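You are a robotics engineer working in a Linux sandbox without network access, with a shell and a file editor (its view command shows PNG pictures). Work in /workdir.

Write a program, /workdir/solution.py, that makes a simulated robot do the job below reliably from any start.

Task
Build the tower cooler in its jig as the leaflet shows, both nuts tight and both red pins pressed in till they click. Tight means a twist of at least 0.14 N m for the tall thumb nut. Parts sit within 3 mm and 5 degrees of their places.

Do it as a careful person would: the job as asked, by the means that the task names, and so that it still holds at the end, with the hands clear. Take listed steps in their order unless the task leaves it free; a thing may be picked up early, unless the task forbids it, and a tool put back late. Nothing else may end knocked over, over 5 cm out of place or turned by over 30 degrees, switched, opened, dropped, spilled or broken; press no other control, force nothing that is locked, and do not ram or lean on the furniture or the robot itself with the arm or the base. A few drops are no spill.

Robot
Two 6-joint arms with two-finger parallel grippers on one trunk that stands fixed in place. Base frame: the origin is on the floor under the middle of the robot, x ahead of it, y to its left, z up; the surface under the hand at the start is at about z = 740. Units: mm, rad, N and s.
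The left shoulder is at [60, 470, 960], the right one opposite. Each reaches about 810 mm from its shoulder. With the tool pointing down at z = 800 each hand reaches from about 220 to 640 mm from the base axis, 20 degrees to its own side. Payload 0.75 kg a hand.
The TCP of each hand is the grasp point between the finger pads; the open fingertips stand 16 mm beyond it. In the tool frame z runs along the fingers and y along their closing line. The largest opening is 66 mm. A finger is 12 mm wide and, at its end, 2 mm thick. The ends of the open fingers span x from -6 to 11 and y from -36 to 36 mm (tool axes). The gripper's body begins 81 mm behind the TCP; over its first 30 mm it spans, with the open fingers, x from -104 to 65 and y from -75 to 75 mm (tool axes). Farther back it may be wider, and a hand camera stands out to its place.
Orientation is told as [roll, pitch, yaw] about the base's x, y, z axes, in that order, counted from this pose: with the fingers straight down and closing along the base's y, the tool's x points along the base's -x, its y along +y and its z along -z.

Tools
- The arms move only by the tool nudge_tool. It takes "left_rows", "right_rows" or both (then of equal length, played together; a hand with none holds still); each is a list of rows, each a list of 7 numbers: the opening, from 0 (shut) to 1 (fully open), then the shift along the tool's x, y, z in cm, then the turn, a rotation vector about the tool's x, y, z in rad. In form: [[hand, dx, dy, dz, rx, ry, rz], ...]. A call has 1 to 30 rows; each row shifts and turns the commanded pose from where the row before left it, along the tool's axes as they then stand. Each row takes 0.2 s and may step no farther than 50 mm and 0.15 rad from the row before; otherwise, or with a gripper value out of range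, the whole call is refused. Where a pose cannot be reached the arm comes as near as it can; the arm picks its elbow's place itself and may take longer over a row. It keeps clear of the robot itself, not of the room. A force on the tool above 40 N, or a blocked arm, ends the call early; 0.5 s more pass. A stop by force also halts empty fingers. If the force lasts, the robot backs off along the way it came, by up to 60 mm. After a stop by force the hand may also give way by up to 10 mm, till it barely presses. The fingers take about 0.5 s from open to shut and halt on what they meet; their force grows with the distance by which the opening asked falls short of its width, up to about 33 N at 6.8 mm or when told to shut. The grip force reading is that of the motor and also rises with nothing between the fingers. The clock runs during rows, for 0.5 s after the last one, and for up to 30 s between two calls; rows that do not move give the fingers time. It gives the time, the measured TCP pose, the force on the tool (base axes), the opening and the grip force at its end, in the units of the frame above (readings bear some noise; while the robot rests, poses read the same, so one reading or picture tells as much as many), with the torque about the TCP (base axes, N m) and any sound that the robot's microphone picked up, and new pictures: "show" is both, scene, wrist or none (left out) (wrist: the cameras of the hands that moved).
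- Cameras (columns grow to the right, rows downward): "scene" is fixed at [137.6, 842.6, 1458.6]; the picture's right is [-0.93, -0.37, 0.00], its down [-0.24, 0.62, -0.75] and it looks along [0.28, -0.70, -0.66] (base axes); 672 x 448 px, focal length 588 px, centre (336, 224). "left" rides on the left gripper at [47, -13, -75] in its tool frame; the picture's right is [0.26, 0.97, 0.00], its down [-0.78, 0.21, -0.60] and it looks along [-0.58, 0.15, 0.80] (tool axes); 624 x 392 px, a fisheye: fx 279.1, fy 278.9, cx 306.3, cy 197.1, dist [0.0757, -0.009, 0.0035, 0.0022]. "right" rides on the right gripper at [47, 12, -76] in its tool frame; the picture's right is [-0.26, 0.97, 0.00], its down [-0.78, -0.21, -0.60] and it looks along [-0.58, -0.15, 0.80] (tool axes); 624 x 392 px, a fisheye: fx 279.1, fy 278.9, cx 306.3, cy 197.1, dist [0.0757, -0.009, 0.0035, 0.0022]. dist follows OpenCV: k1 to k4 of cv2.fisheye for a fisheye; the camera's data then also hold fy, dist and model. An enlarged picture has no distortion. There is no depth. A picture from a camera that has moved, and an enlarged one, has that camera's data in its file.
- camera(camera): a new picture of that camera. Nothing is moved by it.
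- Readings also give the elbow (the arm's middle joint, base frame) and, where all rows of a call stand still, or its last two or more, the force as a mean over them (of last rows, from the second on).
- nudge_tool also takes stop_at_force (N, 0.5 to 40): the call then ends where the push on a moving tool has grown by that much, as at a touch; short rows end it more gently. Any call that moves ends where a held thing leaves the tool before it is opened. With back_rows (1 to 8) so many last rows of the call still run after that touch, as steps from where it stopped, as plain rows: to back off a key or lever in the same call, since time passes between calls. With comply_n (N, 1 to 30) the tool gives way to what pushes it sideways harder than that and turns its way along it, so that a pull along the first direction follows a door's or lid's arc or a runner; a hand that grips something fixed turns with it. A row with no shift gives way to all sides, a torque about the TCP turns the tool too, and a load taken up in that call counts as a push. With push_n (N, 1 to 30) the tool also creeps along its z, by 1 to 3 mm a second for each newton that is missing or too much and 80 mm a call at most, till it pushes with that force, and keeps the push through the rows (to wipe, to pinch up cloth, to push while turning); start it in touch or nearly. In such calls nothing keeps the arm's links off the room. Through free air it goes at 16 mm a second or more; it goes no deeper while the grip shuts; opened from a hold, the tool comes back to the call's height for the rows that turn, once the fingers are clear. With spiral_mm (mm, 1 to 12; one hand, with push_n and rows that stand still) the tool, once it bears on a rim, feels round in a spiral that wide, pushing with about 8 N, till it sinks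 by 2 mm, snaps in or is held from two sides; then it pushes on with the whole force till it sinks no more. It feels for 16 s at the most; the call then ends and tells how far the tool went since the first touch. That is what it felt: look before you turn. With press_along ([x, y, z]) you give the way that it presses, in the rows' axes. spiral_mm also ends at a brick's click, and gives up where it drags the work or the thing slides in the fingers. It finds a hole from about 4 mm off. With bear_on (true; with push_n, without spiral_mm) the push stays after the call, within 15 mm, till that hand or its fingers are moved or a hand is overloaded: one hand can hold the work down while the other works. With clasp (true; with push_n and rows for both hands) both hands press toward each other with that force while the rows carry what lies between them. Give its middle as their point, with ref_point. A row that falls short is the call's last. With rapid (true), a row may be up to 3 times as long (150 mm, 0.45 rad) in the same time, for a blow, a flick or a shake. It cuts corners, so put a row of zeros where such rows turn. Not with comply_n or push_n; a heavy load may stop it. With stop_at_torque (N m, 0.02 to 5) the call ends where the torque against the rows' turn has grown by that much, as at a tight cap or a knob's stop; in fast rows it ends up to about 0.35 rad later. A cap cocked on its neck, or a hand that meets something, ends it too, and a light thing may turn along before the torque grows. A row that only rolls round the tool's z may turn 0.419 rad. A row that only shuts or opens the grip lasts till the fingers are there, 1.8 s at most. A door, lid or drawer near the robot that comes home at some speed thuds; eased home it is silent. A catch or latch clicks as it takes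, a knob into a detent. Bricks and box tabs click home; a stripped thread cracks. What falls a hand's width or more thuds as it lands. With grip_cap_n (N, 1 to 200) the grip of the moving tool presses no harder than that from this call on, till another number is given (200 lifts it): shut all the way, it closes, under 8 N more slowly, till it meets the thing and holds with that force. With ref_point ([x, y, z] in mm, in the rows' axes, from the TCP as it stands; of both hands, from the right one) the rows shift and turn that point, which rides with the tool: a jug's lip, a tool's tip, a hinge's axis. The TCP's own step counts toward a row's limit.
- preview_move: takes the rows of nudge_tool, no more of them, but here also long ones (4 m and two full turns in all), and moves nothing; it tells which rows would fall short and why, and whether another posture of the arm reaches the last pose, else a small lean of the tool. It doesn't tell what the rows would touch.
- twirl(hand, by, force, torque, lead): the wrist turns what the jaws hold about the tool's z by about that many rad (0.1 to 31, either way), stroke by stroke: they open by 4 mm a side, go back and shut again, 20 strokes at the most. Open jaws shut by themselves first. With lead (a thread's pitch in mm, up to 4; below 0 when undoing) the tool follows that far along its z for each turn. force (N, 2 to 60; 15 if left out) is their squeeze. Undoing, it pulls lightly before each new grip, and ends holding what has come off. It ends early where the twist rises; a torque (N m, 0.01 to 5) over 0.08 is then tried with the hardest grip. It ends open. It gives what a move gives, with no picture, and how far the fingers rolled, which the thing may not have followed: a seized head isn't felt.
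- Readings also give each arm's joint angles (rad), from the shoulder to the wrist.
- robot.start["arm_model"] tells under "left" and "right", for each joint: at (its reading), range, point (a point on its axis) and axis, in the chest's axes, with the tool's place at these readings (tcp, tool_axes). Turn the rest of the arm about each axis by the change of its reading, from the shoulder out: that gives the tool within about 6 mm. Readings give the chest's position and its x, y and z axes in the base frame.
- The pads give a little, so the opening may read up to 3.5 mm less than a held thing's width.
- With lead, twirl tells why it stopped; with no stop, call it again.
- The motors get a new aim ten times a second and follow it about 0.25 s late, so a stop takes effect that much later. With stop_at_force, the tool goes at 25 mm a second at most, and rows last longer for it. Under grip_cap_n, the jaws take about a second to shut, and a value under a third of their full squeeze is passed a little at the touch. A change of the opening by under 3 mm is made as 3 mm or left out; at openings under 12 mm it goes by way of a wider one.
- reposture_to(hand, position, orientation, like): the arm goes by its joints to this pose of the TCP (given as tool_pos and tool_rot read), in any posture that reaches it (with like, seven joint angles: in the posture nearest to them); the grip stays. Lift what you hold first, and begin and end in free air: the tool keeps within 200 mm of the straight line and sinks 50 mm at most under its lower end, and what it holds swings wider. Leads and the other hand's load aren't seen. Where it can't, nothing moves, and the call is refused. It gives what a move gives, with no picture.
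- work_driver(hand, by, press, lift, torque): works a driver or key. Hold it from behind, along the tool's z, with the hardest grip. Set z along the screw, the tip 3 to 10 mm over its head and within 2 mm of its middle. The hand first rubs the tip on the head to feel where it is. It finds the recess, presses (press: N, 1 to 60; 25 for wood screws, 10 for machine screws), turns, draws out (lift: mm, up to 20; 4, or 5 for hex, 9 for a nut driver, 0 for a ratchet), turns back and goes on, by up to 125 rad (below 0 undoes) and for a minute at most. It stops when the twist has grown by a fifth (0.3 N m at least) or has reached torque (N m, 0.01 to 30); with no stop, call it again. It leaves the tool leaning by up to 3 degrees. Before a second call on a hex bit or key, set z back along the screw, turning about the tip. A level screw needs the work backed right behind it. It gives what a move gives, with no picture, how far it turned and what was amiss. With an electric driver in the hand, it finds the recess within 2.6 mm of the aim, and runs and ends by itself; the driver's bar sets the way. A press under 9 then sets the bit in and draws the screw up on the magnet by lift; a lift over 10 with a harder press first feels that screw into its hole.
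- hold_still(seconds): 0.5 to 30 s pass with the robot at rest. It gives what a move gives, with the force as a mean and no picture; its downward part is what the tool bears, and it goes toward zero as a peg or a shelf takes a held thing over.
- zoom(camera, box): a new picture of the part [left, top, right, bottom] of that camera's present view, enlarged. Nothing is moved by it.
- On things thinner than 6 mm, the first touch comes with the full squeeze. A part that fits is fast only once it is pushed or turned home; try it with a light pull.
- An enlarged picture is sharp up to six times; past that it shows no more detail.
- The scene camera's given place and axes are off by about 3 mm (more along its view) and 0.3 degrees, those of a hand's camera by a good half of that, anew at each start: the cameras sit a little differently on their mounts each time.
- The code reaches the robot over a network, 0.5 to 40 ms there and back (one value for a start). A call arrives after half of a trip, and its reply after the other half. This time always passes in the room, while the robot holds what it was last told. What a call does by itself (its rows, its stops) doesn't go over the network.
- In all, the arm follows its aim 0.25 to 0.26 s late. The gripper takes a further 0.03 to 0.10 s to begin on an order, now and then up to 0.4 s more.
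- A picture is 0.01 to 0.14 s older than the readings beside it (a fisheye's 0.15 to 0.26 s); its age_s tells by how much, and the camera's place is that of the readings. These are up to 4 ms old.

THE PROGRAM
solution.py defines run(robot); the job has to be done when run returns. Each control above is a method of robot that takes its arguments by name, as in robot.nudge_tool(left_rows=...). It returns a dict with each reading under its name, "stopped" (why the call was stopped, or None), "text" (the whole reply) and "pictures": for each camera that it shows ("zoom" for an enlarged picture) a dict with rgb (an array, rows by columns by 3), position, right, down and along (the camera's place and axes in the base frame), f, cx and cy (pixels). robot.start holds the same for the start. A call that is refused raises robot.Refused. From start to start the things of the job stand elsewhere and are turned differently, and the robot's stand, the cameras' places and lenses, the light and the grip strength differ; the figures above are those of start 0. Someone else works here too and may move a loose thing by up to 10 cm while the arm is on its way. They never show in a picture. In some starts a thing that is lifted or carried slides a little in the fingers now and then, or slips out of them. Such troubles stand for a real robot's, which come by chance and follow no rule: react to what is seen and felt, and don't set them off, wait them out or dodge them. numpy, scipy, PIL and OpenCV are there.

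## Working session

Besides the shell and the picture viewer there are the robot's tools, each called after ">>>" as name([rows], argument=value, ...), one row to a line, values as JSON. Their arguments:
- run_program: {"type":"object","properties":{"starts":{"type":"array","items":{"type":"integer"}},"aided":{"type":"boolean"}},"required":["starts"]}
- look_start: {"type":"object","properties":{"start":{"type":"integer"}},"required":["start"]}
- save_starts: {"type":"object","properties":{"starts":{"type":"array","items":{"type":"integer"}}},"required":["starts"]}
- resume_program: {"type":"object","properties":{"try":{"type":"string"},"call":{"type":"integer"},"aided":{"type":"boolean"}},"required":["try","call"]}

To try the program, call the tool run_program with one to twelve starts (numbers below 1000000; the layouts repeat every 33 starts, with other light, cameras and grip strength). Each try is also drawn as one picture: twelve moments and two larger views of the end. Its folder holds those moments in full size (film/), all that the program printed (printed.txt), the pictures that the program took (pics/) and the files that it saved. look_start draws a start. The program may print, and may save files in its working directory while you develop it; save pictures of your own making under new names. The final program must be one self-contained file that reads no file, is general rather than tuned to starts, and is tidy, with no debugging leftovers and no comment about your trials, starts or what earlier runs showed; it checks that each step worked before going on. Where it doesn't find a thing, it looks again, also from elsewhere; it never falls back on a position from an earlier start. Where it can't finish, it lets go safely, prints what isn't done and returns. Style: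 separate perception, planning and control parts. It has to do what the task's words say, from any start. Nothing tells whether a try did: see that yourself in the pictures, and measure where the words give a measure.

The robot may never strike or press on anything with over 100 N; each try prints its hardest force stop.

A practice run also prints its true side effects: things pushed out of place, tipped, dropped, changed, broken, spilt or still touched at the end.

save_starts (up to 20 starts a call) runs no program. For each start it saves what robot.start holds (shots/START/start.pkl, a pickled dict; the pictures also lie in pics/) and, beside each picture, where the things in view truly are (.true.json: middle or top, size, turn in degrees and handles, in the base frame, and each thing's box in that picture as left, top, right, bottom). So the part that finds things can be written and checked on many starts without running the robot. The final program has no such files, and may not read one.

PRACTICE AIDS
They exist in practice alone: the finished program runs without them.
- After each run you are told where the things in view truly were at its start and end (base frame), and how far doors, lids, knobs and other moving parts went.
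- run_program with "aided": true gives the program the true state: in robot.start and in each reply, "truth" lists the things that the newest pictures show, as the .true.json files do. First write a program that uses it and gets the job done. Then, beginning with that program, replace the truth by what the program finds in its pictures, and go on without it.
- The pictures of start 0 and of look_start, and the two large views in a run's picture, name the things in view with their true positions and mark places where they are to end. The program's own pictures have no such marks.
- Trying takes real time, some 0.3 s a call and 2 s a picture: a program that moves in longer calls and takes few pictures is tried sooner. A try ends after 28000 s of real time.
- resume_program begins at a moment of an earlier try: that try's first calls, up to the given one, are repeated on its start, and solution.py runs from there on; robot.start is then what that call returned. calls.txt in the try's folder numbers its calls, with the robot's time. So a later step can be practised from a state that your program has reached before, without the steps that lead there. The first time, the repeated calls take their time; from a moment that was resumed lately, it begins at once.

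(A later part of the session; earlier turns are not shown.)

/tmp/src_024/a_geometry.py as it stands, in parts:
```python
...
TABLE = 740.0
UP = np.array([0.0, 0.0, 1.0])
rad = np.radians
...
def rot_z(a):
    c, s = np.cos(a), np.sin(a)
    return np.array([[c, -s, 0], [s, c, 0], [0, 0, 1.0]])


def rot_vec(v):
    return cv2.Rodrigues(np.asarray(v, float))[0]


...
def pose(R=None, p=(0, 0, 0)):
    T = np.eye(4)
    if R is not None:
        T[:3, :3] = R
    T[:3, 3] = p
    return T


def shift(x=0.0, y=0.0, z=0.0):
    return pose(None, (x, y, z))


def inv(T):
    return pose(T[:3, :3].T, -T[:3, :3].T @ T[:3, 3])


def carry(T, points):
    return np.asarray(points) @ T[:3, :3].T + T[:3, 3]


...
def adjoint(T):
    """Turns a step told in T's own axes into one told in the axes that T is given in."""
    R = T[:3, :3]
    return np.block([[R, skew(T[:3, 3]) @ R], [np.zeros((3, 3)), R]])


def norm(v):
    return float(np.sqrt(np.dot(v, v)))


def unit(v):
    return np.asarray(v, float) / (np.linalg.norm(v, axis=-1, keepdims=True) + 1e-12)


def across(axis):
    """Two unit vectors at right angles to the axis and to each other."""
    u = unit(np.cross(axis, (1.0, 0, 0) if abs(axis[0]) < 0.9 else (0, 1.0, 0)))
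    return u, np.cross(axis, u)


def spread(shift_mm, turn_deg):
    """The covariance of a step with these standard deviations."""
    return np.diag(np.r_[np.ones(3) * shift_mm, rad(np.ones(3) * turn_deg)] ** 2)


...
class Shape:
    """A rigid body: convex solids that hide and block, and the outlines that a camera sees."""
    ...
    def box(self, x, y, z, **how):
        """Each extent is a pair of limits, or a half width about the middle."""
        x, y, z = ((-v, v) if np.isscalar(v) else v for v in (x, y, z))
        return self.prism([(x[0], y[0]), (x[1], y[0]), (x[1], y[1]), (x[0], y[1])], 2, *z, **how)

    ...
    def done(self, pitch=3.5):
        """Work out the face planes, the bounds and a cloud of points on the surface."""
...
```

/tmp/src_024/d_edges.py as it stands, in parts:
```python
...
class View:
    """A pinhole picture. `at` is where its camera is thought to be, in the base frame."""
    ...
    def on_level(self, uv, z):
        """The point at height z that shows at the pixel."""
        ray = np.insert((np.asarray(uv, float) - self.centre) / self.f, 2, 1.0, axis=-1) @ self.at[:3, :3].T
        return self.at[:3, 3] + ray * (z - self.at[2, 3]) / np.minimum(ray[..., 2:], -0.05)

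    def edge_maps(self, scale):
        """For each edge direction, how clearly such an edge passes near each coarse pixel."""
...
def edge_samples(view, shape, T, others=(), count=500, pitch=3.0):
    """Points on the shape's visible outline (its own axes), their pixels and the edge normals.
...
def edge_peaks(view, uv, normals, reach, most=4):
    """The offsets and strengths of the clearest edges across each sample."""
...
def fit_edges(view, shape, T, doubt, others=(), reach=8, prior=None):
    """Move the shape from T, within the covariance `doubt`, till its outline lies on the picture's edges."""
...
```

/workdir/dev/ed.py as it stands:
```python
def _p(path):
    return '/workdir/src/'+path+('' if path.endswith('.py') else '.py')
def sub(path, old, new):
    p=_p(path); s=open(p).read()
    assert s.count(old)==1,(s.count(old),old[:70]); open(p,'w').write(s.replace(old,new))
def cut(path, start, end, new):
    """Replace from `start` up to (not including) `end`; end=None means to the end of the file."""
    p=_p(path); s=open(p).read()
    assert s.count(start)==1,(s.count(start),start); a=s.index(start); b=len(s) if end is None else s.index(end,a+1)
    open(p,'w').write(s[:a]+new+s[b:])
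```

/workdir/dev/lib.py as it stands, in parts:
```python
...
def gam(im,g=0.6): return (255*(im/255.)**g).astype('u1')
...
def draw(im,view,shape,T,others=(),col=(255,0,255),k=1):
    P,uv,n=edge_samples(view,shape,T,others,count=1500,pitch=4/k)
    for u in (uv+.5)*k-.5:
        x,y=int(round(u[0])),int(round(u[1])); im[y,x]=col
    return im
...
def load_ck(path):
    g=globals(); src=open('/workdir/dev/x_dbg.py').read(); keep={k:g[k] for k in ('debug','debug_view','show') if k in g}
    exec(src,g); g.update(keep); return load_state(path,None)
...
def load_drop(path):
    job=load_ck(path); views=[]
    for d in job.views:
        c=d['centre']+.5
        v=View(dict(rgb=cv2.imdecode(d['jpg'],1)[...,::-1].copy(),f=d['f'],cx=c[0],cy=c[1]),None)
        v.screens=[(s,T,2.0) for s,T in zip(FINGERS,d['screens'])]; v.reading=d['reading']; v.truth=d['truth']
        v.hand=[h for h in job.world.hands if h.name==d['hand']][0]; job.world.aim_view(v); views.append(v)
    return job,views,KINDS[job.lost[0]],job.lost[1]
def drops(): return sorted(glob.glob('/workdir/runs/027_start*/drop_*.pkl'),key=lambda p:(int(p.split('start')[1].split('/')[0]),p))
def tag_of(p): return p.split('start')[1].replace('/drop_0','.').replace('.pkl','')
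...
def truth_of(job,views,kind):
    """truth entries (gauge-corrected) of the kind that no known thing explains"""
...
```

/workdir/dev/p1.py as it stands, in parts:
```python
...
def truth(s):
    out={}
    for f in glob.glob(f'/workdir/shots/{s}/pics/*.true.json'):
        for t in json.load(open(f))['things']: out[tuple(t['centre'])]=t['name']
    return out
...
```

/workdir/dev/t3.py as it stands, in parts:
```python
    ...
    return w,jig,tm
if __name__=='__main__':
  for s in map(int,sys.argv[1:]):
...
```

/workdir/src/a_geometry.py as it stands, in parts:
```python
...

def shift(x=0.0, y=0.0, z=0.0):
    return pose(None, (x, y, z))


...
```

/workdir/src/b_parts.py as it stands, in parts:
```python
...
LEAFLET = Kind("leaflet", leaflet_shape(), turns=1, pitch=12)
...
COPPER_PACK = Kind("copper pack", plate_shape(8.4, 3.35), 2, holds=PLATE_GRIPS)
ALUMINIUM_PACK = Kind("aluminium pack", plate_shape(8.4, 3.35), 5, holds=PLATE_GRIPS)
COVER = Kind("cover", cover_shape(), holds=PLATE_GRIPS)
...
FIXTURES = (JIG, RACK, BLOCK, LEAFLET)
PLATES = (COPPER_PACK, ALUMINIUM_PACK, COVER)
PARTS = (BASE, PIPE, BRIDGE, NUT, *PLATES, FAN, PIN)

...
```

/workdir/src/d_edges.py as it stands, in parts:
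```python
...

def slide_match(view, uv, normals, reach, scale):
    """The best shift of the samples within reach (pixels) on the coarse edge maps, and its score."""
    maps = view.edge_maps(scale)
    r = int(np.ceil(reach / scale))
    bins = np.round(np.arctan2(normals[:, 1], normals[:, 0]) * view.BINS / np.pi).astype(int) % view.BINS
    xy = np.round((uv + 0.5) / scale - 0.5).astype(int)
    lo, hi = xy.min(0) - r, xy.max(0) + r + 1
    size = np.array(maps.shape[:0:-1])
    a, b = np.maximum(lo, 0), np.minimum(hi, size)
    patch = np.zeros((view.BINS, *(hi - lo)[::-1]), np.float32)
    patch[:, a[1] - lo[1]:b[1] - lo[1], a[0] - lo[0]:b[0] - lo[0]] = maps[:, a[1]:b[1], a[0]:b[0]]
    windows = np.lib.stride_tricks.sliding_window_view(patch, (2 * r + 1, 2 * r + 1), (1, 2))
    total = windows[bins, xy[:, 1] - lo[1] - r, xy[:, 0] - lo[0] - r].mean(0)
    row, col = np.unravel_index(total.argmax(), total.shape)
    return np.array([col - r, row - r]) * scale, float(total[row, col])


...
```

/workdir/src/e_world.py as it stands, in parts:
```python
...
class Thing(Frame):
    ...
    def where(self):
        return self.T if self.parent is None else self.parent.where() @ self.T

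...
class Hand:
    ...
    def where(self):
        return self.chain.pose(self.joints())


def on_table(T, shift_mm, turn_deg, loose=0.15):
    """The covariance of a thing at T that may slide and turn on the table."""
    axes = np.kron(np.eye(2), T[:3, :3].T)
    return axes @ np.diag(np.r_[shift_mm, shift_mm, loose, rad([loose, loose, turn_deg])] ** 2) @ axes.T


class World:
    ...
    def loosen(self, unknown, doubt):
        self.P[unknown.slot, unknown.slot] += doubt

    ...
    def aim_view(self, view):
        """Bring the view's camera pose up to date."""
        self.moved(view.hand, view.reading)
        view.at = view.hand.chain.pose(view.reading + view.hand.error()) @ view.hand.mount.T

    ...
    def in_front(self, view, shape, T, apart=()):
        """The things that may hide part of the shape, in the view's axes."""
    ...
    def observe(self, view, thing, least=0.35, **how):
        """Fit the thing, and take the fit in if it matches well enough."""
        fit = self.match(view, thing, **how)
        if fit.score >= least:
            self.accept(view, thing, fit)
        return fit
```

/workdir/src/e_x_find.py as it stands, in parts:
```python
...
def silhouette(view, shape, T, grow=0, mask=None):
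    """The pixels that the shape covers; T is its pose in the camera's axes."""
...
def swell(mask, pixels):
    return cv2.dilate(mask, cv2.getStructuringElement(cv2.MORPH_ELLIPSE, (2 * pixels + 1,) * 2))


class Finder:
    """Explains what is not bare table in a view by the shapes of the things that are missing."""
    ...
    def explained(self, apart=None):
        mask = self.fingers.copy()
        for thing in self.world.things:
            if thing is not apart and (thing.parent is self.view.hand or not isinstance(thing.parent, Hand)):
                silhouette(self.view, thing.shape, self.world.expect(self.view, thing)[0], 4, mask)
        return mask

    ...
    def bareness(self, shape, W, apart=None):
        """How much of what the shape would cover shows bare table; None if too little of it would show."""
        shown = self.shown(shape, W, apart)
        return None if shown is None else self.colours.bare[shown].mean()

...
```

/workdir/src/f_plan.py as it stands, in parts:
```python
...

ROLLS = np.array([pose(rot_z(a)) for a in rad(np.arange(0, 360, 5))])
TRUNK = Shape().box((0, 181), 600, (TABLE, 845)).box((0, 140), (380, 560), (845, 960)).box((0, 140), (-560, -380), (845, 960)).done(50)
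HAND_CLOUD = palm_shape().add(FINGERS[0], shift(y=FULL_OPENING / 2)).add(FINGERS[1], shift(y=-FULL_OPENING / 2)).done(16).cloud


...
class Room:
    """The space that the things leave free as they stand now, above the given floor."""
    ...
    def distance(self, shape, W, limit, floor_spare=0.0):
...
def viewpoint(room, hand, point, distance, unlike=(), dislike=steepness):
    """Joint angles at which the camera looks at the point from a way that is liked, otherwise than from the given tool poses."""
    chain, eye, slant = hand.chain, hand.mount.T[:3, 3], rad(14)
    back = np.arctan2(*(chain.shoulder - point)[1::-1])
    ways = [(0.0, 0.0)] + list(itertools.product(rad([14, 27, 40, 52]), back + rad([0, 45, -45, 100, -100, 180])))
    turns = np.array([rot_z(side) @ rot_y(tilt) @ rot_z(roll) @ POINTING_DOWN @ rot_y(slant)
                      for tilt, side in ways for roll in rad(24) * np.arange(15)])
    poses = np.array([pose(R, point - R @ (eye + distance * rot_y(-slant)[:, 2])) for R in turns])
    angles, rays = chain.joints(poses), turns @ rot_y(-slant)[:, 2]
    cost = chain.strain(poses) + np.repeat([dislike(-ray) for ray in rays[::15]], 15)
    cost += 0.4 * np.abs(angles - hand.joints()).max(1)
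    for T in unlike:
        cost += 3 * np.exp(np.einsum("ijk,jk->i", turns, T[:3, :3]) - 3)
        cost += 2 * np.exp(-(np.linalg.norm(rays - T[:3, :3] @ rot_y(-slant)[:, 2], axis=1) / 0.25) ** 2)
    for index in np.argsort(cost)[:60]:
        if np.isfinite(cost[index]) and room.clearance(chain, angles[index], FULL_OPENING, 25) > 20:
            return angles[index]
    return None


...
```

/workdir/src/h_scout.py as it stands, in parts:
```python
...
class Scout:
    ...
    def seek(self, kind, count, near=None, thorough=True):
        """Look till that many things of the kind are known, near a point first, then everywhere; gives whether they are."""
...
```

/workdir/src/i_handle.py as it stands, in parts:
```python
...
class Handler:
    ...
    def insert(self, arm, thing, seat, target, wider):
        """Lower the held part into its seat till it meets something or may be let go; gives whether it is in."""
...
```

View /workdir/v/m.png

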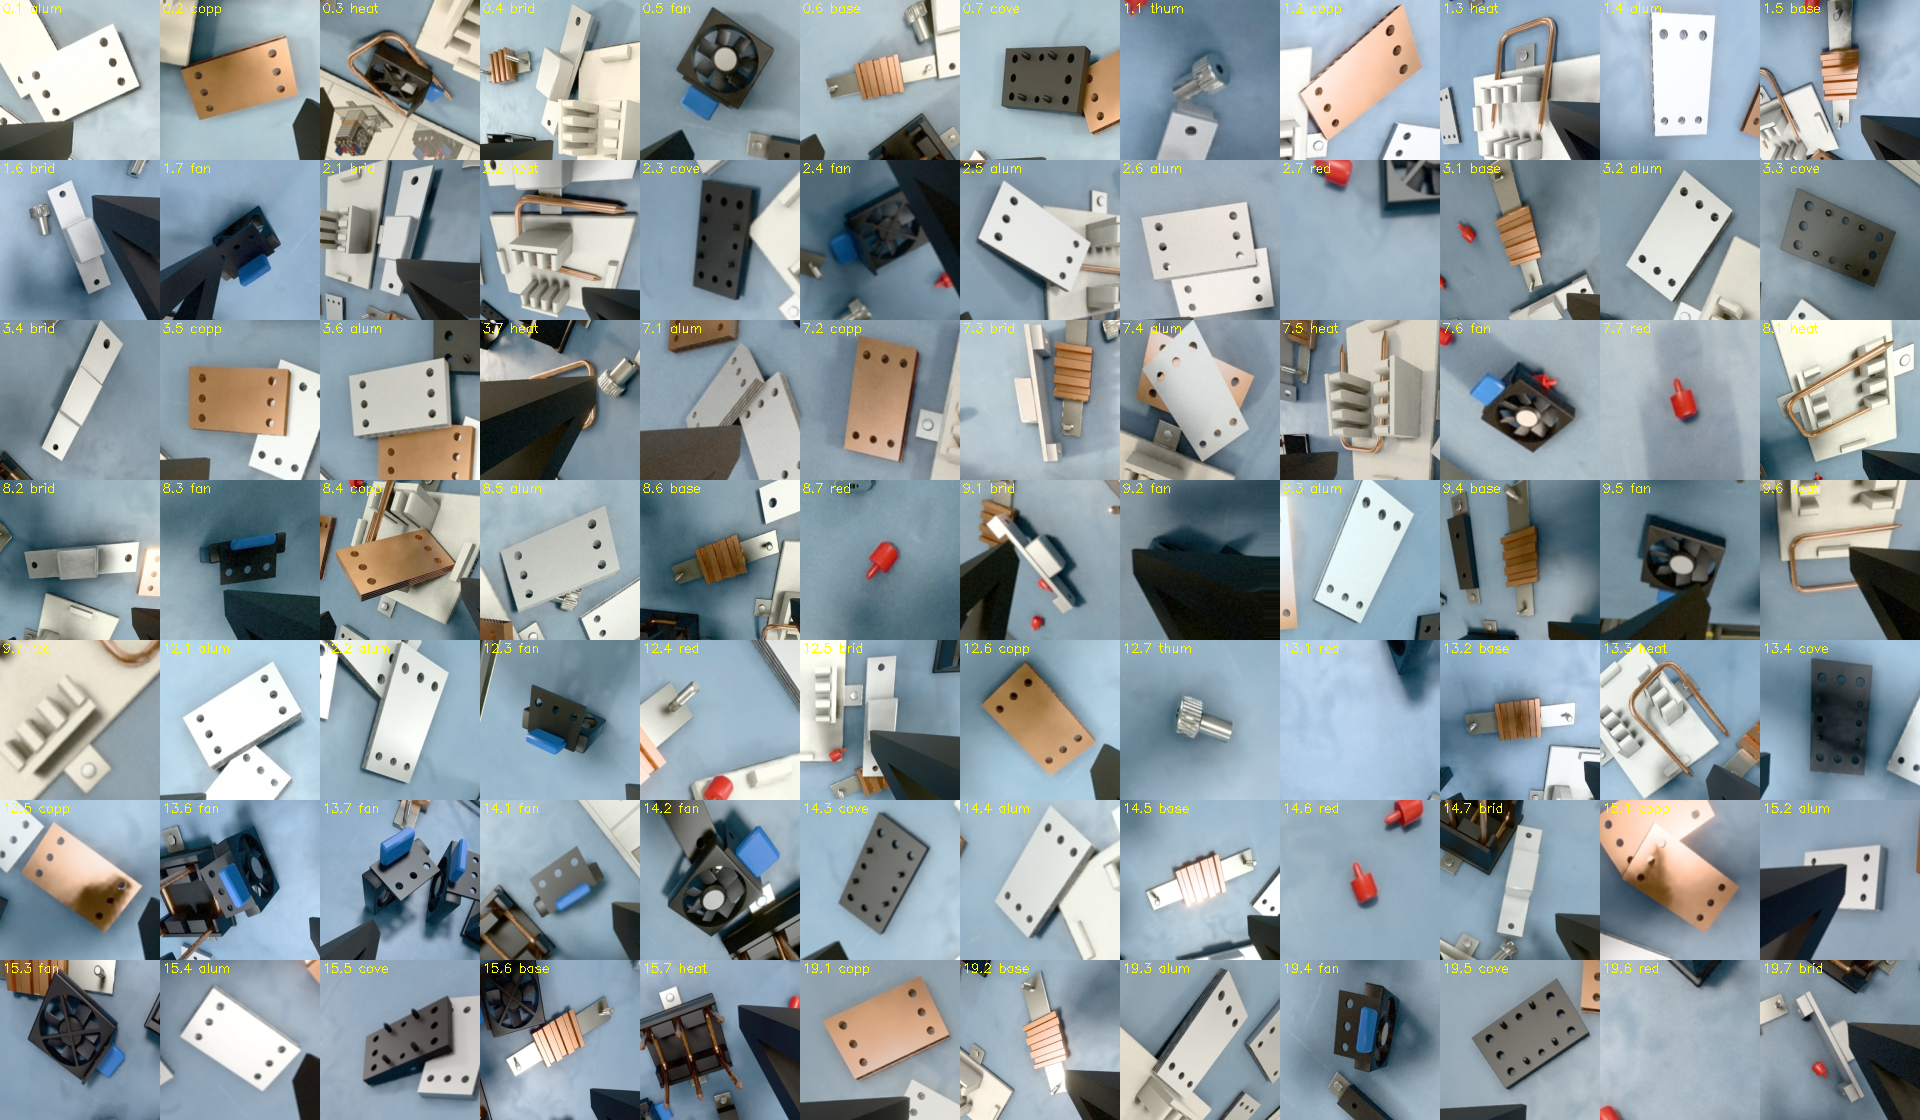

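```bash
cd /workdir/dev; cat > /tmp/e.py <<'E'
from ed import *
sub('d_edges','''def slide_match(view, uv, normals, reach, scale):
    """The best shift of the samples within reach (pixels) on the coarse edge maps, and its score."""
    maps = view.edge_maps(scale)
    r = int(np.ceil(reach / scale))
    bins = np.round(np.arctan2(normals[:, 1], normals[:, 0]) * view.BINS / np.pi).astype(int) % view.BINS
    xy = np.round((uv + 0.5) / scale - 0.5).astype(int)
    lo, hi = xy.min(0) - r, xy.max(0) + r + 1
    size = np.array(maps.shape[:0:-1])
    a, b = np.maximum(lo, 0), np.minimum(hi, size)
    patch = np.zeros((view.BINS, *(hi - lo)[::-1]), np.float32)
    patch[:, a[1] - lo[1]:b[1] - lo[1], a[0] - lo[0]:b[0] - lo[0]] = maps[:, a[1]:b[1], a[0]:b[0]]
    windows = np.lib.stride_tricks.sliding_window_view(patch, (2 * r + 1, 2 * r + 1), (1, 2))
    total = windows[bins, xy[:, 1] - lo[1] - r, xy[:, 0] - lo[0] - r].mean(0)
    row, col = np.unravel_index(total.argmax(), total.shape)
    return np.array([col - r, row - r]) * scale, float(total[row, col])
''','''def bins_of(normals):
    return np.round(np.arctan2(normals[:, 1], normals[:, 0]) * View.BINS / np.pi).astype(int) % View.BINS


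class Slider:
    """Slides samples over coarse maps, by up to `reach` pixels."""

    def __init__(self, maps, scale, reach):
        self.scale, self.reach = scale, int(np.ceil(reach / scale))
        wide = np.pad(maps, ((0, 0), *[(2 * self.reach + 1,) * 2] * 2))
        self.windows = np.lib.stride_tricks.sliding_window_view(wide, (2 * self.reach + 1,) * 2, (1, 2))

    def best(self, uv, layers):
        """The best shift of the samples, each on its layer of the maps, and its score."""
        xy = np.clip(np.round((uv + 0.5) / self.scale - 0.5).astype(int) + self.reach + 1, 0, np.array(self.windows.shape[2:0:-1]) - 1)
        total = self.windows[layers, xy[:, 1], xy[:, 0]].sum(0)
        row, col = divmod(int(total.argmax()), len(total))
        return np.array([col - self.reach, row - self.reach]) * self.scale, float(total[row, col]) / len(uv)


def slide_match(view, uv, normals, reach, scale):
    return Slider(view.edge_maps(scale), scale, reach).best(uv, bins_of(normals))
''')
E
PYTHONPATH=. python3 /tmp/e.py
cat > ../src/e_xx_fallen.py <<'E'


# =====================================================================================
# Perception: finding a part that has fallen, whichever way it lies
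# =====================================================================================

def sides_of(kind, apart=rad(10)):
    """Directions in the kind's axes, about so far apart, from which it does not look the same."""
    z, turn = np.linspace(0.999, -0.05 if kind in PACKS else -0.999, 2000), 2.39996 * np.arange(2000)
    sides, taken = [], np.zeros((0, 3))
    for way in np.c_[np.sqrt(1 - z * z) * np.cos(turn), np.sqrt(1 - z * z) * np.sin(turn), z]:
        if (taken @ way).max(initial=-1) < np.cos(0.9 * apart):
            sides.append(way)
            taken = np.r_[taken, kind.twins[:, :3, :3] @ way]
    return sides


class Clues:
    """The edges and patches in a view that the known things do not explain."""

    def __init__(self, world, view):
        finder = Finder(world, view)
        self.view, self.colours, self.known = view, finder.colours, finder.explained()
        self.at, self.old = view.at, np.zeros((View.BINS, *(view.size[::-1] // 2)), np.uint8)
        self.things = [(thing.shape, inv(view.at) @ thing.where(), -1.0) for thing in world.things if not isinstance(thing.parent, Hand)]
        for shape, T, _ in self.things:
            _, uv, normals = edge_samples(view, shape, T, world.in_front(view, shape, T), 3000, 2.0)
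            self.old[bins_of(normals), (uv[:, 1] / 2).astype(int), (uv[:, 0] / 2).astype(int)] = 1
        self.old = np.array([swell(layer, 1) for layer in self.old | np.roll(self.old, 1, 0) | np.roll(self.old, -1, 0)])
        self.filled = np.where(self.colours.bare, -1, (self.known == 0) & (finder.table > 0)).astype(np.float32)

    def maps(self, scale):
        """The coarse edge maps without the known edges, and as a last layer where a thing may be."""
        edges = self.view.edge_maps(scale)

        def coarse(image):
            return cv2.resize(image.astype(np.float32), edges.shape[:0:-1], interpolation=cv2.INTER_AREA)

        new = [np.minimum(layer, layer * (1 - 0.8 * coarse(swell(old, scale // 4)))) for layer, old in zip(edges, self.old)]
        return np.array(new + [0.2 * coarse(self.filled)])

    def guesses(self, kind, spot, heights, reach):
        """The best poses, in the base frame, of the kind with its middle near the spot at one of these heights."""
        view, shape, found = self.view, kind.shape, []
        ray = carry(inv(self.at), spot)
        pixels = view.f / ray[2]
        scale = int(np.clip(shape.radius * pixels / 18, 2, 6))
        slider, toward = Slider(self.maps(scale), scale, reach * pixels), np.c_[(*across(unit(-ray)), unit(-ray))]
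        rolls = toward @ ROLLS[::2, :3, :3] @ toward.T
        middles = ray * ((self.at[2, 3] - np.array(heights)) / (self.at[2, 3] - spot[2]))[:, None]
        body = shape.cloud[np.linspace(0, len(shape.cloud) - 1, 30).astype(int)]
        for side in sides_of(kind):
            R = toward @ np.c_[(*across(side), side)].T
            points, uv, normals = edge_samples(Lens(view), shape, pose(R, ray - R @ shape.middle), count=90)
            points, angles = (np.r_[points, 0.85 * body + 0.15 * shape.middle] - shape.middle) @ R.T, np.arctan2(*normals.T[::-1])
            for index, roll in enumerate(rolls):
                turned = angles - rad(10) * index
                layers = np.r_[bins_of(np.c_[np.cos(turned), np.sin(turned)]), np.full(len(body), View.BINS)]
                for middle in middles:
                    slide, score = slider.best(view.pixels(points @ roll.T + middle), layers)
                    found.append((score, roll @ R, middle, slide))
        found.sort(key=lambda guess: -guess[0])
        poses = []
        for _, R, middle, slide in found[:1500]:
            moved = view.on_level(view.pixels(middle) + slide, carry(self.at, middle)[2])
            R = rot_vec(np.cross(unit(middle), unit(carry(inv(self.at), moved)))) @ R
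            W = pose(self.at[:3, :3] @ R, moved) @ shift(*-shape.middle)
            if len(poses) < 30 and not any(alike(kind, W, other, 12, rad(18)) for other in poses):
                poses.append(W)
        return poses

    def judge(self, kind, W):
        """How much of the part's outline the view shows at W, and how well; known edges count for little."""
        view, T = self.view, inv(self.at) @ W
        whole = len(edge_samples(Lens(view), kind.shape, T, count=3000)[0])
        _, uv, normals = edge_samples(view, kind.shape, T, self.things, 3000)
        if len(uv) < 20:
            return 0.0, 0.0
        place, strength = edge_peaks(view, uv, normals, 4)
        weight = 1 - 0.8 * self.old[bins_of(normals), (uv[:, 1] / 2).astype(int), (uv[:, 0] / 2).astype(int)]
        match = np.average((strength * np.exp(-0.5 * (place / 1.2) ** 2)).max(1), weights=weight)
        inside = silhouette(view, kind.shape, T) > 0
        return weight.sum() / whole, match * min(1.0, (1 - self.colours.bare[inside].mean()) / 0.7) ** 2


class Lens:
    """A view's camera alone, with no rim to its picture and nothing in its way."""

    def __init__(self, view):
        self.pixels, self.screens = view.pixels, []

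    def inside(self, uv):
        return np.ones(len(uv), bool)


def alike(kind, A, B, shift_mm, turn):
    """Whether two poses of the kind are about the same."""
    near = norm(carry(A, kind.shape.middle) - carry(B, kind.shape.middle)) < shift_mm
    return near and np.einsum("ijk,jk->i", (A @ kind.twins)[:, :3, :3], B[:3, :3]).max() > 1 + 2 * np.cos(turn)


def about_middle(shape, shift_mm, turn_deg):
    """The covariance of a shape that may shift, and turn about its middle."""
    axes = adjoint(shift(*shape.middle))
    return axes @ spread(shift_mm, turn_deg) @ axes.T


def fit_in_views(clues, shape, W):
    """Fit the shape in one view after the other, each time within what the views before have left open."""
    doubt = about_middle(shape, 6, 8)
    for index, clue in enumerate(clues[:1] + clues + clues[:1]):
        T = inv(clue.at) @ W
        fit = seek(clue.view, shape, T, doubt, clue.things, most=40) if index > 1 else fit_edges(clue.view, shape, T, doubt, reach=12)
        W = clue.at @ fit.T
        if index:
            doubt = np.linalg.inv(np.linalg.inv(doubt) + fit.info) + about_middle(shape, 1.0, 0.6)
    return W


def find_fallen(world, clues, kind, spot, reach):
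    """The merit and the pose of the best match for the kind near the spot, lying on the table or on other things."""
    room, shape, found = Room(world), kind.shape, []
    near = np.concatenate([cloud[np.linalg.norm(cloud[:, :2] - spot[:2], axis=1) < reach] for cloud in room.clouds] + [[TABLE * UP]])
    heights = np.arange(TABLE + 12, near[:, 2].max() + 25, 22)
    for first in range(len(clues)):
        for W in clues[first].guesses(kind, spot, heights, reach):
            W = fit_in_views(clues[first:] + clues[:first], shape, W)
            shown, match = np.transpose([clue.judge(kind, W) for clue in clues])
            adrift = max(abs(room.distance(shape, W, 12)) - 2.5, 0)
            merit = shown @ match / (shown.sum() + 1e-6) * min(shown.mean() / 0.7, 1) ** 0.5 * np.exp(-(adrift / 6) ** 2)
            found.append((merit, W, shown, match, adrift))
    found.sort(key=lambda entry: -entry[0])
    return found
E
cat > /tmp/e.py <<'E'
from ed import *
sub('b_parts','PLATES = (COPPER_PACK, ALUMINIUM_PACK, COVER)\n','PACKS = (COPPER_PACK, ALUMINIUM_PACK)\nPLATES = (*PACKS, COVER)\n')
sub('f_plan','ROLLS = np.array([pose(rot_z(a)) for a in rad(np.arange(0, 360, 5))])\n','')
sub('a_geometry','def shift(x=0.0','ROLLS = np.array([pose(rot_z(a)) for a in rad(np.arange(0, 360, 5))])\n\n\ndef shift(x=0.0')
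E
PYTHONPATH=. python3 /tmp/e.py
cat > d2.py <<'E'
"""d2.py tags|all [k/n] : fallen search on the drop data"""
import sys; sys.path.insert(0,'/workdir/dev')
from lib import *
def prepare(p):
    job,views,kind,place=load_drop(p); world=job.world
    T=truth_of(job,views,kind); c=[t for t in T if t['kind']==kind.name and t['miss']>8]; c.sort(key=lambda t:norm(t['p']-place))
    clues=[]
    for v in views[::-1]:
        f=Finder(world,v)
        for t in [t for t in world.things if t.parent is None and t.kind is not LEAFLET]:
            if f.bareness(t.shape,t.T,t) is not None:
                if t.kind in PARTS: world.loosen(t,on_table(t.T,2,2,0))
                world.observe(v,t,.45)
        world.aim_view(v); clues.append(Clues(world,v))
    return job,views,kind,place,c[0] if c else None,clues
if __name__=='__main__':
  ps=[p for p in drops() if 'all' in sys.argv or tag_of(p) in sys.argv]
  if '/' in sys.argv[-1]: k,n=map(int,sys.argv[-1].split('/')); ps=ps[k::n]
  os.makedirs('/tmp/d2',exist_ok=True)
  for p in ps:
    t0=time.time(); job,views,kind,place,truth,clues=prepare(p)
    if truth is None: continue
    rng=np.random.default_rng(1); spot=np.r_[truth['p'][:2]+rng.uniform(-22,22,2),TABLE+10]
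    seen=[len(edge_samples(c.view,Shape().box(25,25,(0,5)).done(),inv(c.at)@shift(*truth['p']),count=3000)[0])*carry(inv(c.at),truth['p'])[2] for c in clues]
    clues=[clues[i] for i in np.argsort(seen)[::-1][:2]]
    found=find_fallen(job.world,clues,kind,spot,45); m,W,shown,match,adrift=found[0]
    err=carry(W,kind.shape.middle)-truth['p']; tilt=np.degrees(np.arccos(W[2,2])); tt=truth['tilt'] if kind not in PACKS else min(truth['tilt'],180-truth['tilt'])
    ok=norm(err)<6 and abs(tilt-tt)<6
    nxt=next((f[0] for f in found if not alike(kind,f[1],W,6,rad(12))),0)
    print(tag_of(p),kind.name[:6],'ok ' if ok else 'BAD','%.2f next %.2f'%(m,nxt),shown,match,'err %.0f tilt %.0f/%d adrift %.0f %.0fs'%(norm(err),tilt,tt,adrift,time.time()-t0),flush=True)
    ims=[]
    for c in clues:
        v=c.view; im=draw(gam(v.rgb,.7).copy(),v,kind.shape,inv(c.at)@W,c.things,col=(0,255,0)); uv=v.pixels(carry(inv(c.at),truth['p'])); r=int(max(kind.shape.radius*1.35,50)*v.f/carry(inv(c.at),truth['p'])[2])
        im=cv2.resize(cv2.getRectSubPix(im,(2*r,2*r),tuple(map(float,np.clip(uv,0,623)))),(236,236),interpolation=cv2.INTER_AREA); cv2.putText(im,'%s %.2f'%(tag_of(p),m),(2,12),0,.42,(255,255,0),1); ims.append(im)
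    cv2.imwrite('/tmp/d2/%s.png'%tag_of(p),np.hstack(ims)[...,::-1])
E
python3 d2.py 0.1 0.5 2.2 8.4 1.1
```

```text
0.1 alumin ok  0.88 next 0.53 [0.99 0.97] [0.87 0.9 ] err 1 tilt 12/12 adrift 0 7s
0.5 fan BAD 0.38 next 0.38 [1. 1.] [0.21 0.71] err 19 tilt 72/73 adrift 3 11s
1.1 thumb  ok  0.24 next 0.20 [0.99 0.  ] [0.28 0.  ] err 2 tilt 74/78 adrift 0 4s
2.2 heat p ok  0.67 next 0.44 [0.92 0.77] [0.76 0.57] err 1 tilt 89/92 adrift 0 10s
8.4 copper ok  0.80 next 0.44 [0.91 0.92] [0.78 0.82] err 1 tilt 53/53 adrift 0 8s
```

```bash
cd /workdir/dev; (python3 d2.py all 0/2 > /tmp/a0.txt 2>&1 &); python3 d2.py all 1/2 > /tmp/a1.txt 2>&1; sleep 20; cat /tmp/a0.txt /tmp/a1.txt | sort -k2,2 -k4,4 | sed 's/  */ /g'
```

```text
1.4 alumin ok 0.60 next 0.08 [1. 0.93] [0.35 0.86] err 1 tilt 1/0 adrift 0 6s
7.1 alumin ok 0.68 next 0.34 [0.97 0.98] [0.86 0.5 ] err 1 tilt 12/12 adrift 0 7s
12.2 alumin ok 0.70 next 0.29 [0.96 0.96] [0.94 0.46] err 4 tilt 10/10 adrift 0 7s
8.5 alumin ok 0.75 next 0.38 [0.98 0.98] [0.74 0.88] err 1 tilt 25/26 adrift 2 7s
3.2 alumin ok 0.76 next 0.41 [1. 1.] [0.85 0.68] err 1 tilt 0/0 adrift 0 7s
2.5 alumin ok 0.78 next 0.35 [0.99 0.98] [0.86 0.7 ] err 1 tilt 15/15 adrift 0 7s
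3.6 alumin ok 0.79 next 0.56 [0.93 0.95] [0.64 0.95] err 1 tilt 10/10 adrift 0 7s
15.2 alumin ok 0.81 next 0.04 [0.9 1. ] [0.88 0.75] err 1 tilt 0/0 adrift 0 7s
7.4 alumin ok 0.81 next 0.32 [0.91 0.99] [0.75 0.86] err 2 tilt 1/0 adrift 0 7s
12.1 alumin ok 0.83 next 0.52 [0.98 0.97] [0.73 0.92] err 3 tilt 12/12 adrift 0 6s
14.4 alumin ok 0.85 next 0.51 [0.98 0.97] [0.88 0.83] err 2 tilt 14/14 adrift 0 7s
9.3 alumin ok 0.85 next 0.03 [1. 1.] [0.9 0.8] err 1 tilt 1/0 adrift 0 7s
0.1 alumin ok 0.88 next 0.53 [0.99 0.97] [0.87 0.9 ] err 1 tilt 12/12 adrift 0 8s
15.4 alumin ok 0.88 next 0.42 [0.73 0.97] [0.92 0.85] err 1 tilt 0/0 adrift 0 7s
19.3 alumin ok 0.90 next 0.20 [0.98 0.77] [0.9 0.9] err 4 tilt 6/6 adrift 0 7s
2.6 alumin ok 0.93 next 0.55 [0.96 0.98] [0.91 0.94] err 2 tilt 14/14 adrift 0 7s
3.1 base ok 0.58 next 0.01 [1. 1.] [0.38 0.77] err 3 tilt 0/0 adrift 0 12s
9.4 base ok 0.60 next 0.06 [1. 1.] [0.59 0.61] err 3 tilt 1/0 adrift 0 10s
15.6 base ok 0.63 next 0.44 [0.89 0.94] [0.43 0.82] err 1 tilt 1/0 adrift 0 14s
0.6 base ok 0.64 next 0.38 [1. 0.87] [0.67 0.6 ] err 4 tilt 0/0 adrift 0 12s
13.2 base ok 0.64 next 0.00 [1. 1.] [0.78 0.5 ] err 3 tilt 1/0 adrift 0 12s
14.5 base ok 0.71 next 0.00 [1. 1.] [0.79 0.62] err 3 tilt 1/0 adrift 0 11s
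8.6 base ok 0.73 next 0.00 [1. 1.] [0.77 0.69] err 2 tilt 1/0 adrift 0 11s
19.2 base ok 0.76 next 0.48 [1. 0.95] [0.72 0.81] err 4 tilt 1/0 adrift 0 13s
1.5 base ok 0.77 next 0.40 [1. 1.] [0.76 0.78] err 1 tilt 1/0 adrift 0 12s
3.4 bridge ok 0.59 next 0.38 [1. 1.] [0.36 0.82] err 2 tilt 1/0 adrift 0 10s
12.5 bridge ok 0.64 next 0.44 [0.98 0.95] [0.49 0.78] err 1 tilt 7/7 adrift 0 14s
14.7 bridge ok 0.64 next 0.35 [0.98 0.94] [0.55 0.73] err 1 tilt 1/0 adrift 0 12s
0.4 bridge ok 0.70 next 0.37 [0.76 0.83] [0.64 0.75] err 3 tilt 1/0 adrift 0 10s
9.1 bridge ok 0.73 next 0.46 [0.64 0.86] [0.75 0.71] err 3 tilt 104/104 adrift 0 10s
7.3 bridge ok 0.74 next 0.69 [0.98 1. ] [0.75 0.74] err 1 tilt 90/90 adrift 0 12s
2.1 bridge ok 0.75 next 0.58 [0.86 1. ] [0.68 0.8 ] err 3 tilt 1/0 adrift 0 11s
1.6 bridge ok 0.76 next 0.49 [0.84 0.81] [0.7 0.82] err 1 tilt 2/0 adrift 0 13s
8.2 bridge ok 0.77 next 0.40 [1. 1.] [0.85 0.7 ] err 1 tilt 1/0 adrift 0 10s
19.7 bridge BAD 0.76 next 0.42 [0.93 1. ] [0.81 0.7 ] err 7 tilt 90/90 adrift 0 13s
12.6 copper ok 0.73 next 0.22 [1. 1.] [0.91 0.55] err 3 tilt 1/0 adrift 0 6s
15.1 copper ok 0.74 next 0.08 [1. 0.86] [0.85 0.62] err 1 tilt 6/6 adrift 0 7s
7.2 copper ok 0.80 next 0.20 [1. 1.] [0.9 0.69] err 3 tilt 1/0 adrift 0 8s
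8.4 copper ok 0.80 next 0.44 [0.91 0.92] [0.78 0.82] err 1 tilt 53/53 adrift 0 8s
1.2 copper ok 0.83 next 0.41 [0.94 0.98] [0.92 0.73] err 1 tilt 5/5 adrift 0 7s
13.5 copper ok 0.86 next 0.06 [1. 0.97] [0.84 0.88] err 1 tilt 1/0 adrift 0 7s
3.5 copper ok 0.90 next 0.18 [1. 0.97] [0.92 0.88] err 2 tilt 6/7 adrift 0 7s
0.2 copper ok 0.91 next 0.34 [0.98 0.99] [0.94 0.87] err 1 tilt 0/0 adrift 0 7s
19.1 copper BAD 0.79 next 0.24 [0.88 1. ] [0.7 0.86] err 11 tilt 2/0 adrift 0 7s
15.5 cover ok 0.77 next 0.42 [0.97 0.96] [0.86 0.68] err 3 tilt 7/7 adrift 0 8s
2.3 cover ok 0.77 next 0.54 [1. 1.] [0.84 0.71] err 2 tilt 11/10 adrift 0 8s
3.3 cover ok 0.78 next 0.33 [1. 1.] [0.68 0.89] err 2 tilt 1/0 adrift 0 8s
0.7 cover ok 0.80 next 0.71 [0.99 0.97] [0.92 0.67] err 2 tilt 7/7 adrift 0 9s
14.3 cover ok 0.84 next 0.16 [0.94 1. ] [0.91 0.78] err 3 tilt 0/0 adrift 0 8s
13.4 cover ok 0.85 next 0.20 [1. 1.] [0.78 0.92] err 2 tilt 0/0 adrift 0 8s
19.5 cover BAD 0.79 next 0.37 [1. 1.] [0.67 0.9 ] err 11 tilt 1/0 adrift 0 9s
14.1 fan ok 0.47 next 0.23 [0.93 0.99] [0.3 0.65] err 3 tilt 0/0 adrift 1 11s
2.4 fan ok 0.47 next 0.19 [0.76 0.35] [0.58 0.46] err 4 tilt 89/90 adrift 1 10s
1.7 fan ok 0.48 next 0.15 [1. 0.82] [0.38 0.68] err 6 tilt 1/0 adrift 2 12s
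8.3 fan ok 0.48 next 0.33 [1. 1.] [0.25 0.77] err 5 tilt 0/0 adrift 2 11s
15.3 fan ok 0.51 next 0.36 [0.98 0.95] [0.76 0.3 ] err 5 tilt 97/98 adrift 1 15s
9.2 fan ok 0.54 next 0.11 [1. 0.58] [0.72 0.28] err 6 tilt 90/90 adrift 1 11s
13.6 fan ok 0.58 next 0.46 [1. 0.94] [0.82 0.33] err 3 tilt 0/0 adrift 0 17s
13.7 fan ok 0.62 next 0.39 [1. 1.] [0.47 0.78] err 3 tilt 0/0 adrift 0 21s
14.2 fan ok 0.65 next 0.50 [0.98 0.99] [0.66 0.66] err 3 tilt 75/75 adrift 1 15s
0.5 fan BAD 0.38 next 0.38 [1. 1.] [0.21 0.71] err 19 tilt 72/73 adrift 3 11s
19.4 fan BAD 0.42 next 0.29 [1. 0.76] [0.29 0.87] err 12 tilt 0/0 adrift 3 12s
7.6 fan BAD 0.43 next 0.40 [0.51 1. ] [0.08 0.63] err 36 tilt 138/74 adrift 1 13s
12.3 fan BAD 0.56 next 0.09 [1. 1.] [0.71 0.4 ] err 8 tilt 0/0 adrift 0 11s
9.5 fan BAD 0.56 next 0.37 [0.8 0.81] [0.37 0.76] err 8 tilt 74/73 adrift 1 10s
1.3 heat p BAD 0.38 next 0.37 [0.85 0.73] [0.65 0.06] err 68 tilt 32/78 adrift 0 9s
8.1 heat p BAD 0.38 next 0.18 [0.72 0.58] [0.22 0.89] err 40 tilt 26/90 adrift 3 9s
0.3 heat p ok 0.69 next 0.57 [0.76 0.85] [0.66 0.71] err 1 tilt 90/90 adrift 0 11s
13.3 heat p ok 0.58 next 0.38 [1. 0.83] [0.75 0.38] err 2 tilt 116/116 adrift 0 10s
15.7 heat p ok 0.57 next 0.34 [0.64 0.43] [0.68 0.62] err 5 tilt 1/2 adrift 0 12s
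2.2 heat p ok 0.67 next 0.44 [0.92 0.77] [0.76 0.57] err 1 tilt 89/92 adrift 0 10s
3.7 heat p ok 0.69 next 0.00 [0.75 0.99] [0.56 0.79] err 3 tilt 91/90 adrift 0 8s
7.5 heat p ok 0.75 next 0.69 [1. 0.96] [0.7 0.8] err 3 tilt 90/92 adrift 0 9s
9.6 heat p ok 0.77 next 0.43 [0.96 0.78] [0.79 0.74] err 4 tilt 89/92 adrift 0 7s
1.1 thumb ok 0.24 next 0.20 [0.99 0. ] [0.28 0. ] err 2 tilt 74/78 adrift 0 4s
12.7 thumb ok 0.45 next 0.44 [1. 1.] [0.52 0.39] err 5 tilt 76/79 adrift 1 4s
```

```bash
cd /workdir/dev; cat > /tmp/e.py <<'E'
from ed import *
cut('e_xx_fallen','def fit_in_views','def find_fallen','''def fit_in_views(clues, shape, W):
    """Fit the shape in one view after the other, each time within what the views before have left open."""
    doubt, poses = about_middle(shape, 6, 8), {}
    W = clues[0].at @ fit_edges(clues[0].view, shape, inv(clues[0].at) @ W, doubt, reach=12).T
    for clue in clues + clues[:1]:
        fit = seek(clue.view, shape, inv(clue.at) @ W, doubt, clue.things, most=40 if poses else 6)
        W = poses[clue] = clue.at @ fit.T
        doubt = np.linalg.inv(np.linalg.inv(doubt) + fit.info) + about_middle(shape, 1.3, 0.7)
    return poses


''')
sub('e_xx_fallen','''            W = fit_in_views(clues[first:] + clues[:first], shape, W)
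            shown, match = np.transpose([clue.judge(kind, W) for clue in clues])
''','''            poses = fit_in_views(clues[first:] + clues[:first], shape, W)
            shown, match = np.transpose([clue.judge(kind, poses[clue]) for clue in clues])
            W = poses[clues[shown.argmax()]]
''')
E
PYTHONPATH=. python3 /tmp/e.py
T="0.5 19.4 7.6 12.3 9.5 1.3 8.1 1.1 12.7 14.1 2.4 1.4 3.4 7.3 0.7 7.5 0.3 13.3"
(python3 d2.py $T 0/2 > /tmp/a0.txt 2>&1 &); python3 d2.py $T 1/2 > /tmp/a1.txt 2>&1; sleep 15; cat /tmp/a0.txt /tmp/a1.txt | sort -k2,2 -k4,4 | sed 's/  */ /g'
cat > d2m.py <<'E'
import sys,cv2,numpy as np
ims=[cv2.imread('/tmp/d2/%s.png'%t) for t in sys.argv[1:]]
while len(ims)%4: ims.append(ims[0]*0)
cv2.imwrite('/workdir/v/m.png',np.vstack([np.hstack(ims[i:i+4]) for i in range(0,len(ims),4)]))
E
python3 d2m.py 0.5 19.4 7.6 9.5 1.3 8.1 1.1 12.7
```

```text
1.4 alumin ok 0.89 next 0.04 [1. 0.93] [0.9 0.88] err 1 tilt 0/0 adrift 0 8s
3.4 bridge ok 0.79 next 0.50 [1. 1.] [0.75 0.84] err 1 tilt 0/0 adrift 0 11s
7.3 bridge BAD 0.77 next 0.76 [0.98 1. ] [0.73 0.8 ] err 7 tilt 70/90 adrift 0 13s
0.7 cover ok 0.89 next 0.71 [0.99 0.97] [0.92 0.87] err 2 tilt 7/7 adrift 0 10s
2.4 fan ok 0.54 next 0.11 [0.76 0.36] [0.56 0.74] err 4 tilt 89/90 adrift 1 10s
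7.6 fan ok 0.57 next 0.46 [0.77 0.99] [0.51 0.62] err 2 tilt 75/74 adrift 0 13s
14.1 fan BAD 0.37 next 0.15 [0.91 0.99] [0.4 0.51] err 19 tilt 90/0 adrift 3 12s
9.5 fan BAD 0.51 next 0.19 [0.83 0.8 ] [0.82 0.76] err 9 tilt 73/73 adrift 4 11s
0.5 fan BAD 0.53 next 0.34 [1. 1.] [0.8 0.69] err 12 tilt 73/73 adrift 3 13s
19.4 fan BAD 0.66 next 0.41 [1. 0.76] [0.71 0.87] err 9 tilt 1/0 adrift 2 13s
12.3 fan BAD 0.70 next 0.10 [1. 1.] [0.71 0.68] err 8 tilt 0/0 adrift 0 13s
1.3 heat p BAD 0.34 next 0.33 [0.87 0.92] [0.06 0.81] err 57 tilt 169/78 adrift 3 10s
7.5 heat p BAD 0.80 next 0.72 [0.63 0.72] [0.79 0.84] err 4 tilt 83/92 adrift 0 10s
8.1 heat p BAD 0.54 next 0.32 [0.78 0.65] [0.24 0.88] err 42 tilt 25/90 adrift 0 10s
0.3 heat p ok 0.69 next 0.61 [0.76 0.85] [0.69 0.7 ] err 1 tilt 90/90 adrift 0 13s
13.3 heat p ok 0.69 next 0.39 [0.96 0.81] [0.76 0.61] err 5 tilt 116/116 adrift 1 10s
1.1 thumb ok 0.22 next 0.20 [0.99 0. ] [0.26 0. ] err 5 tilt 73/78 adrift 0 5s
12.7 thumb ok 0.48 next 0.42 [1. 1.] [0.55 0.41] err 5 tilt 76/79 adrift 0 5s
```

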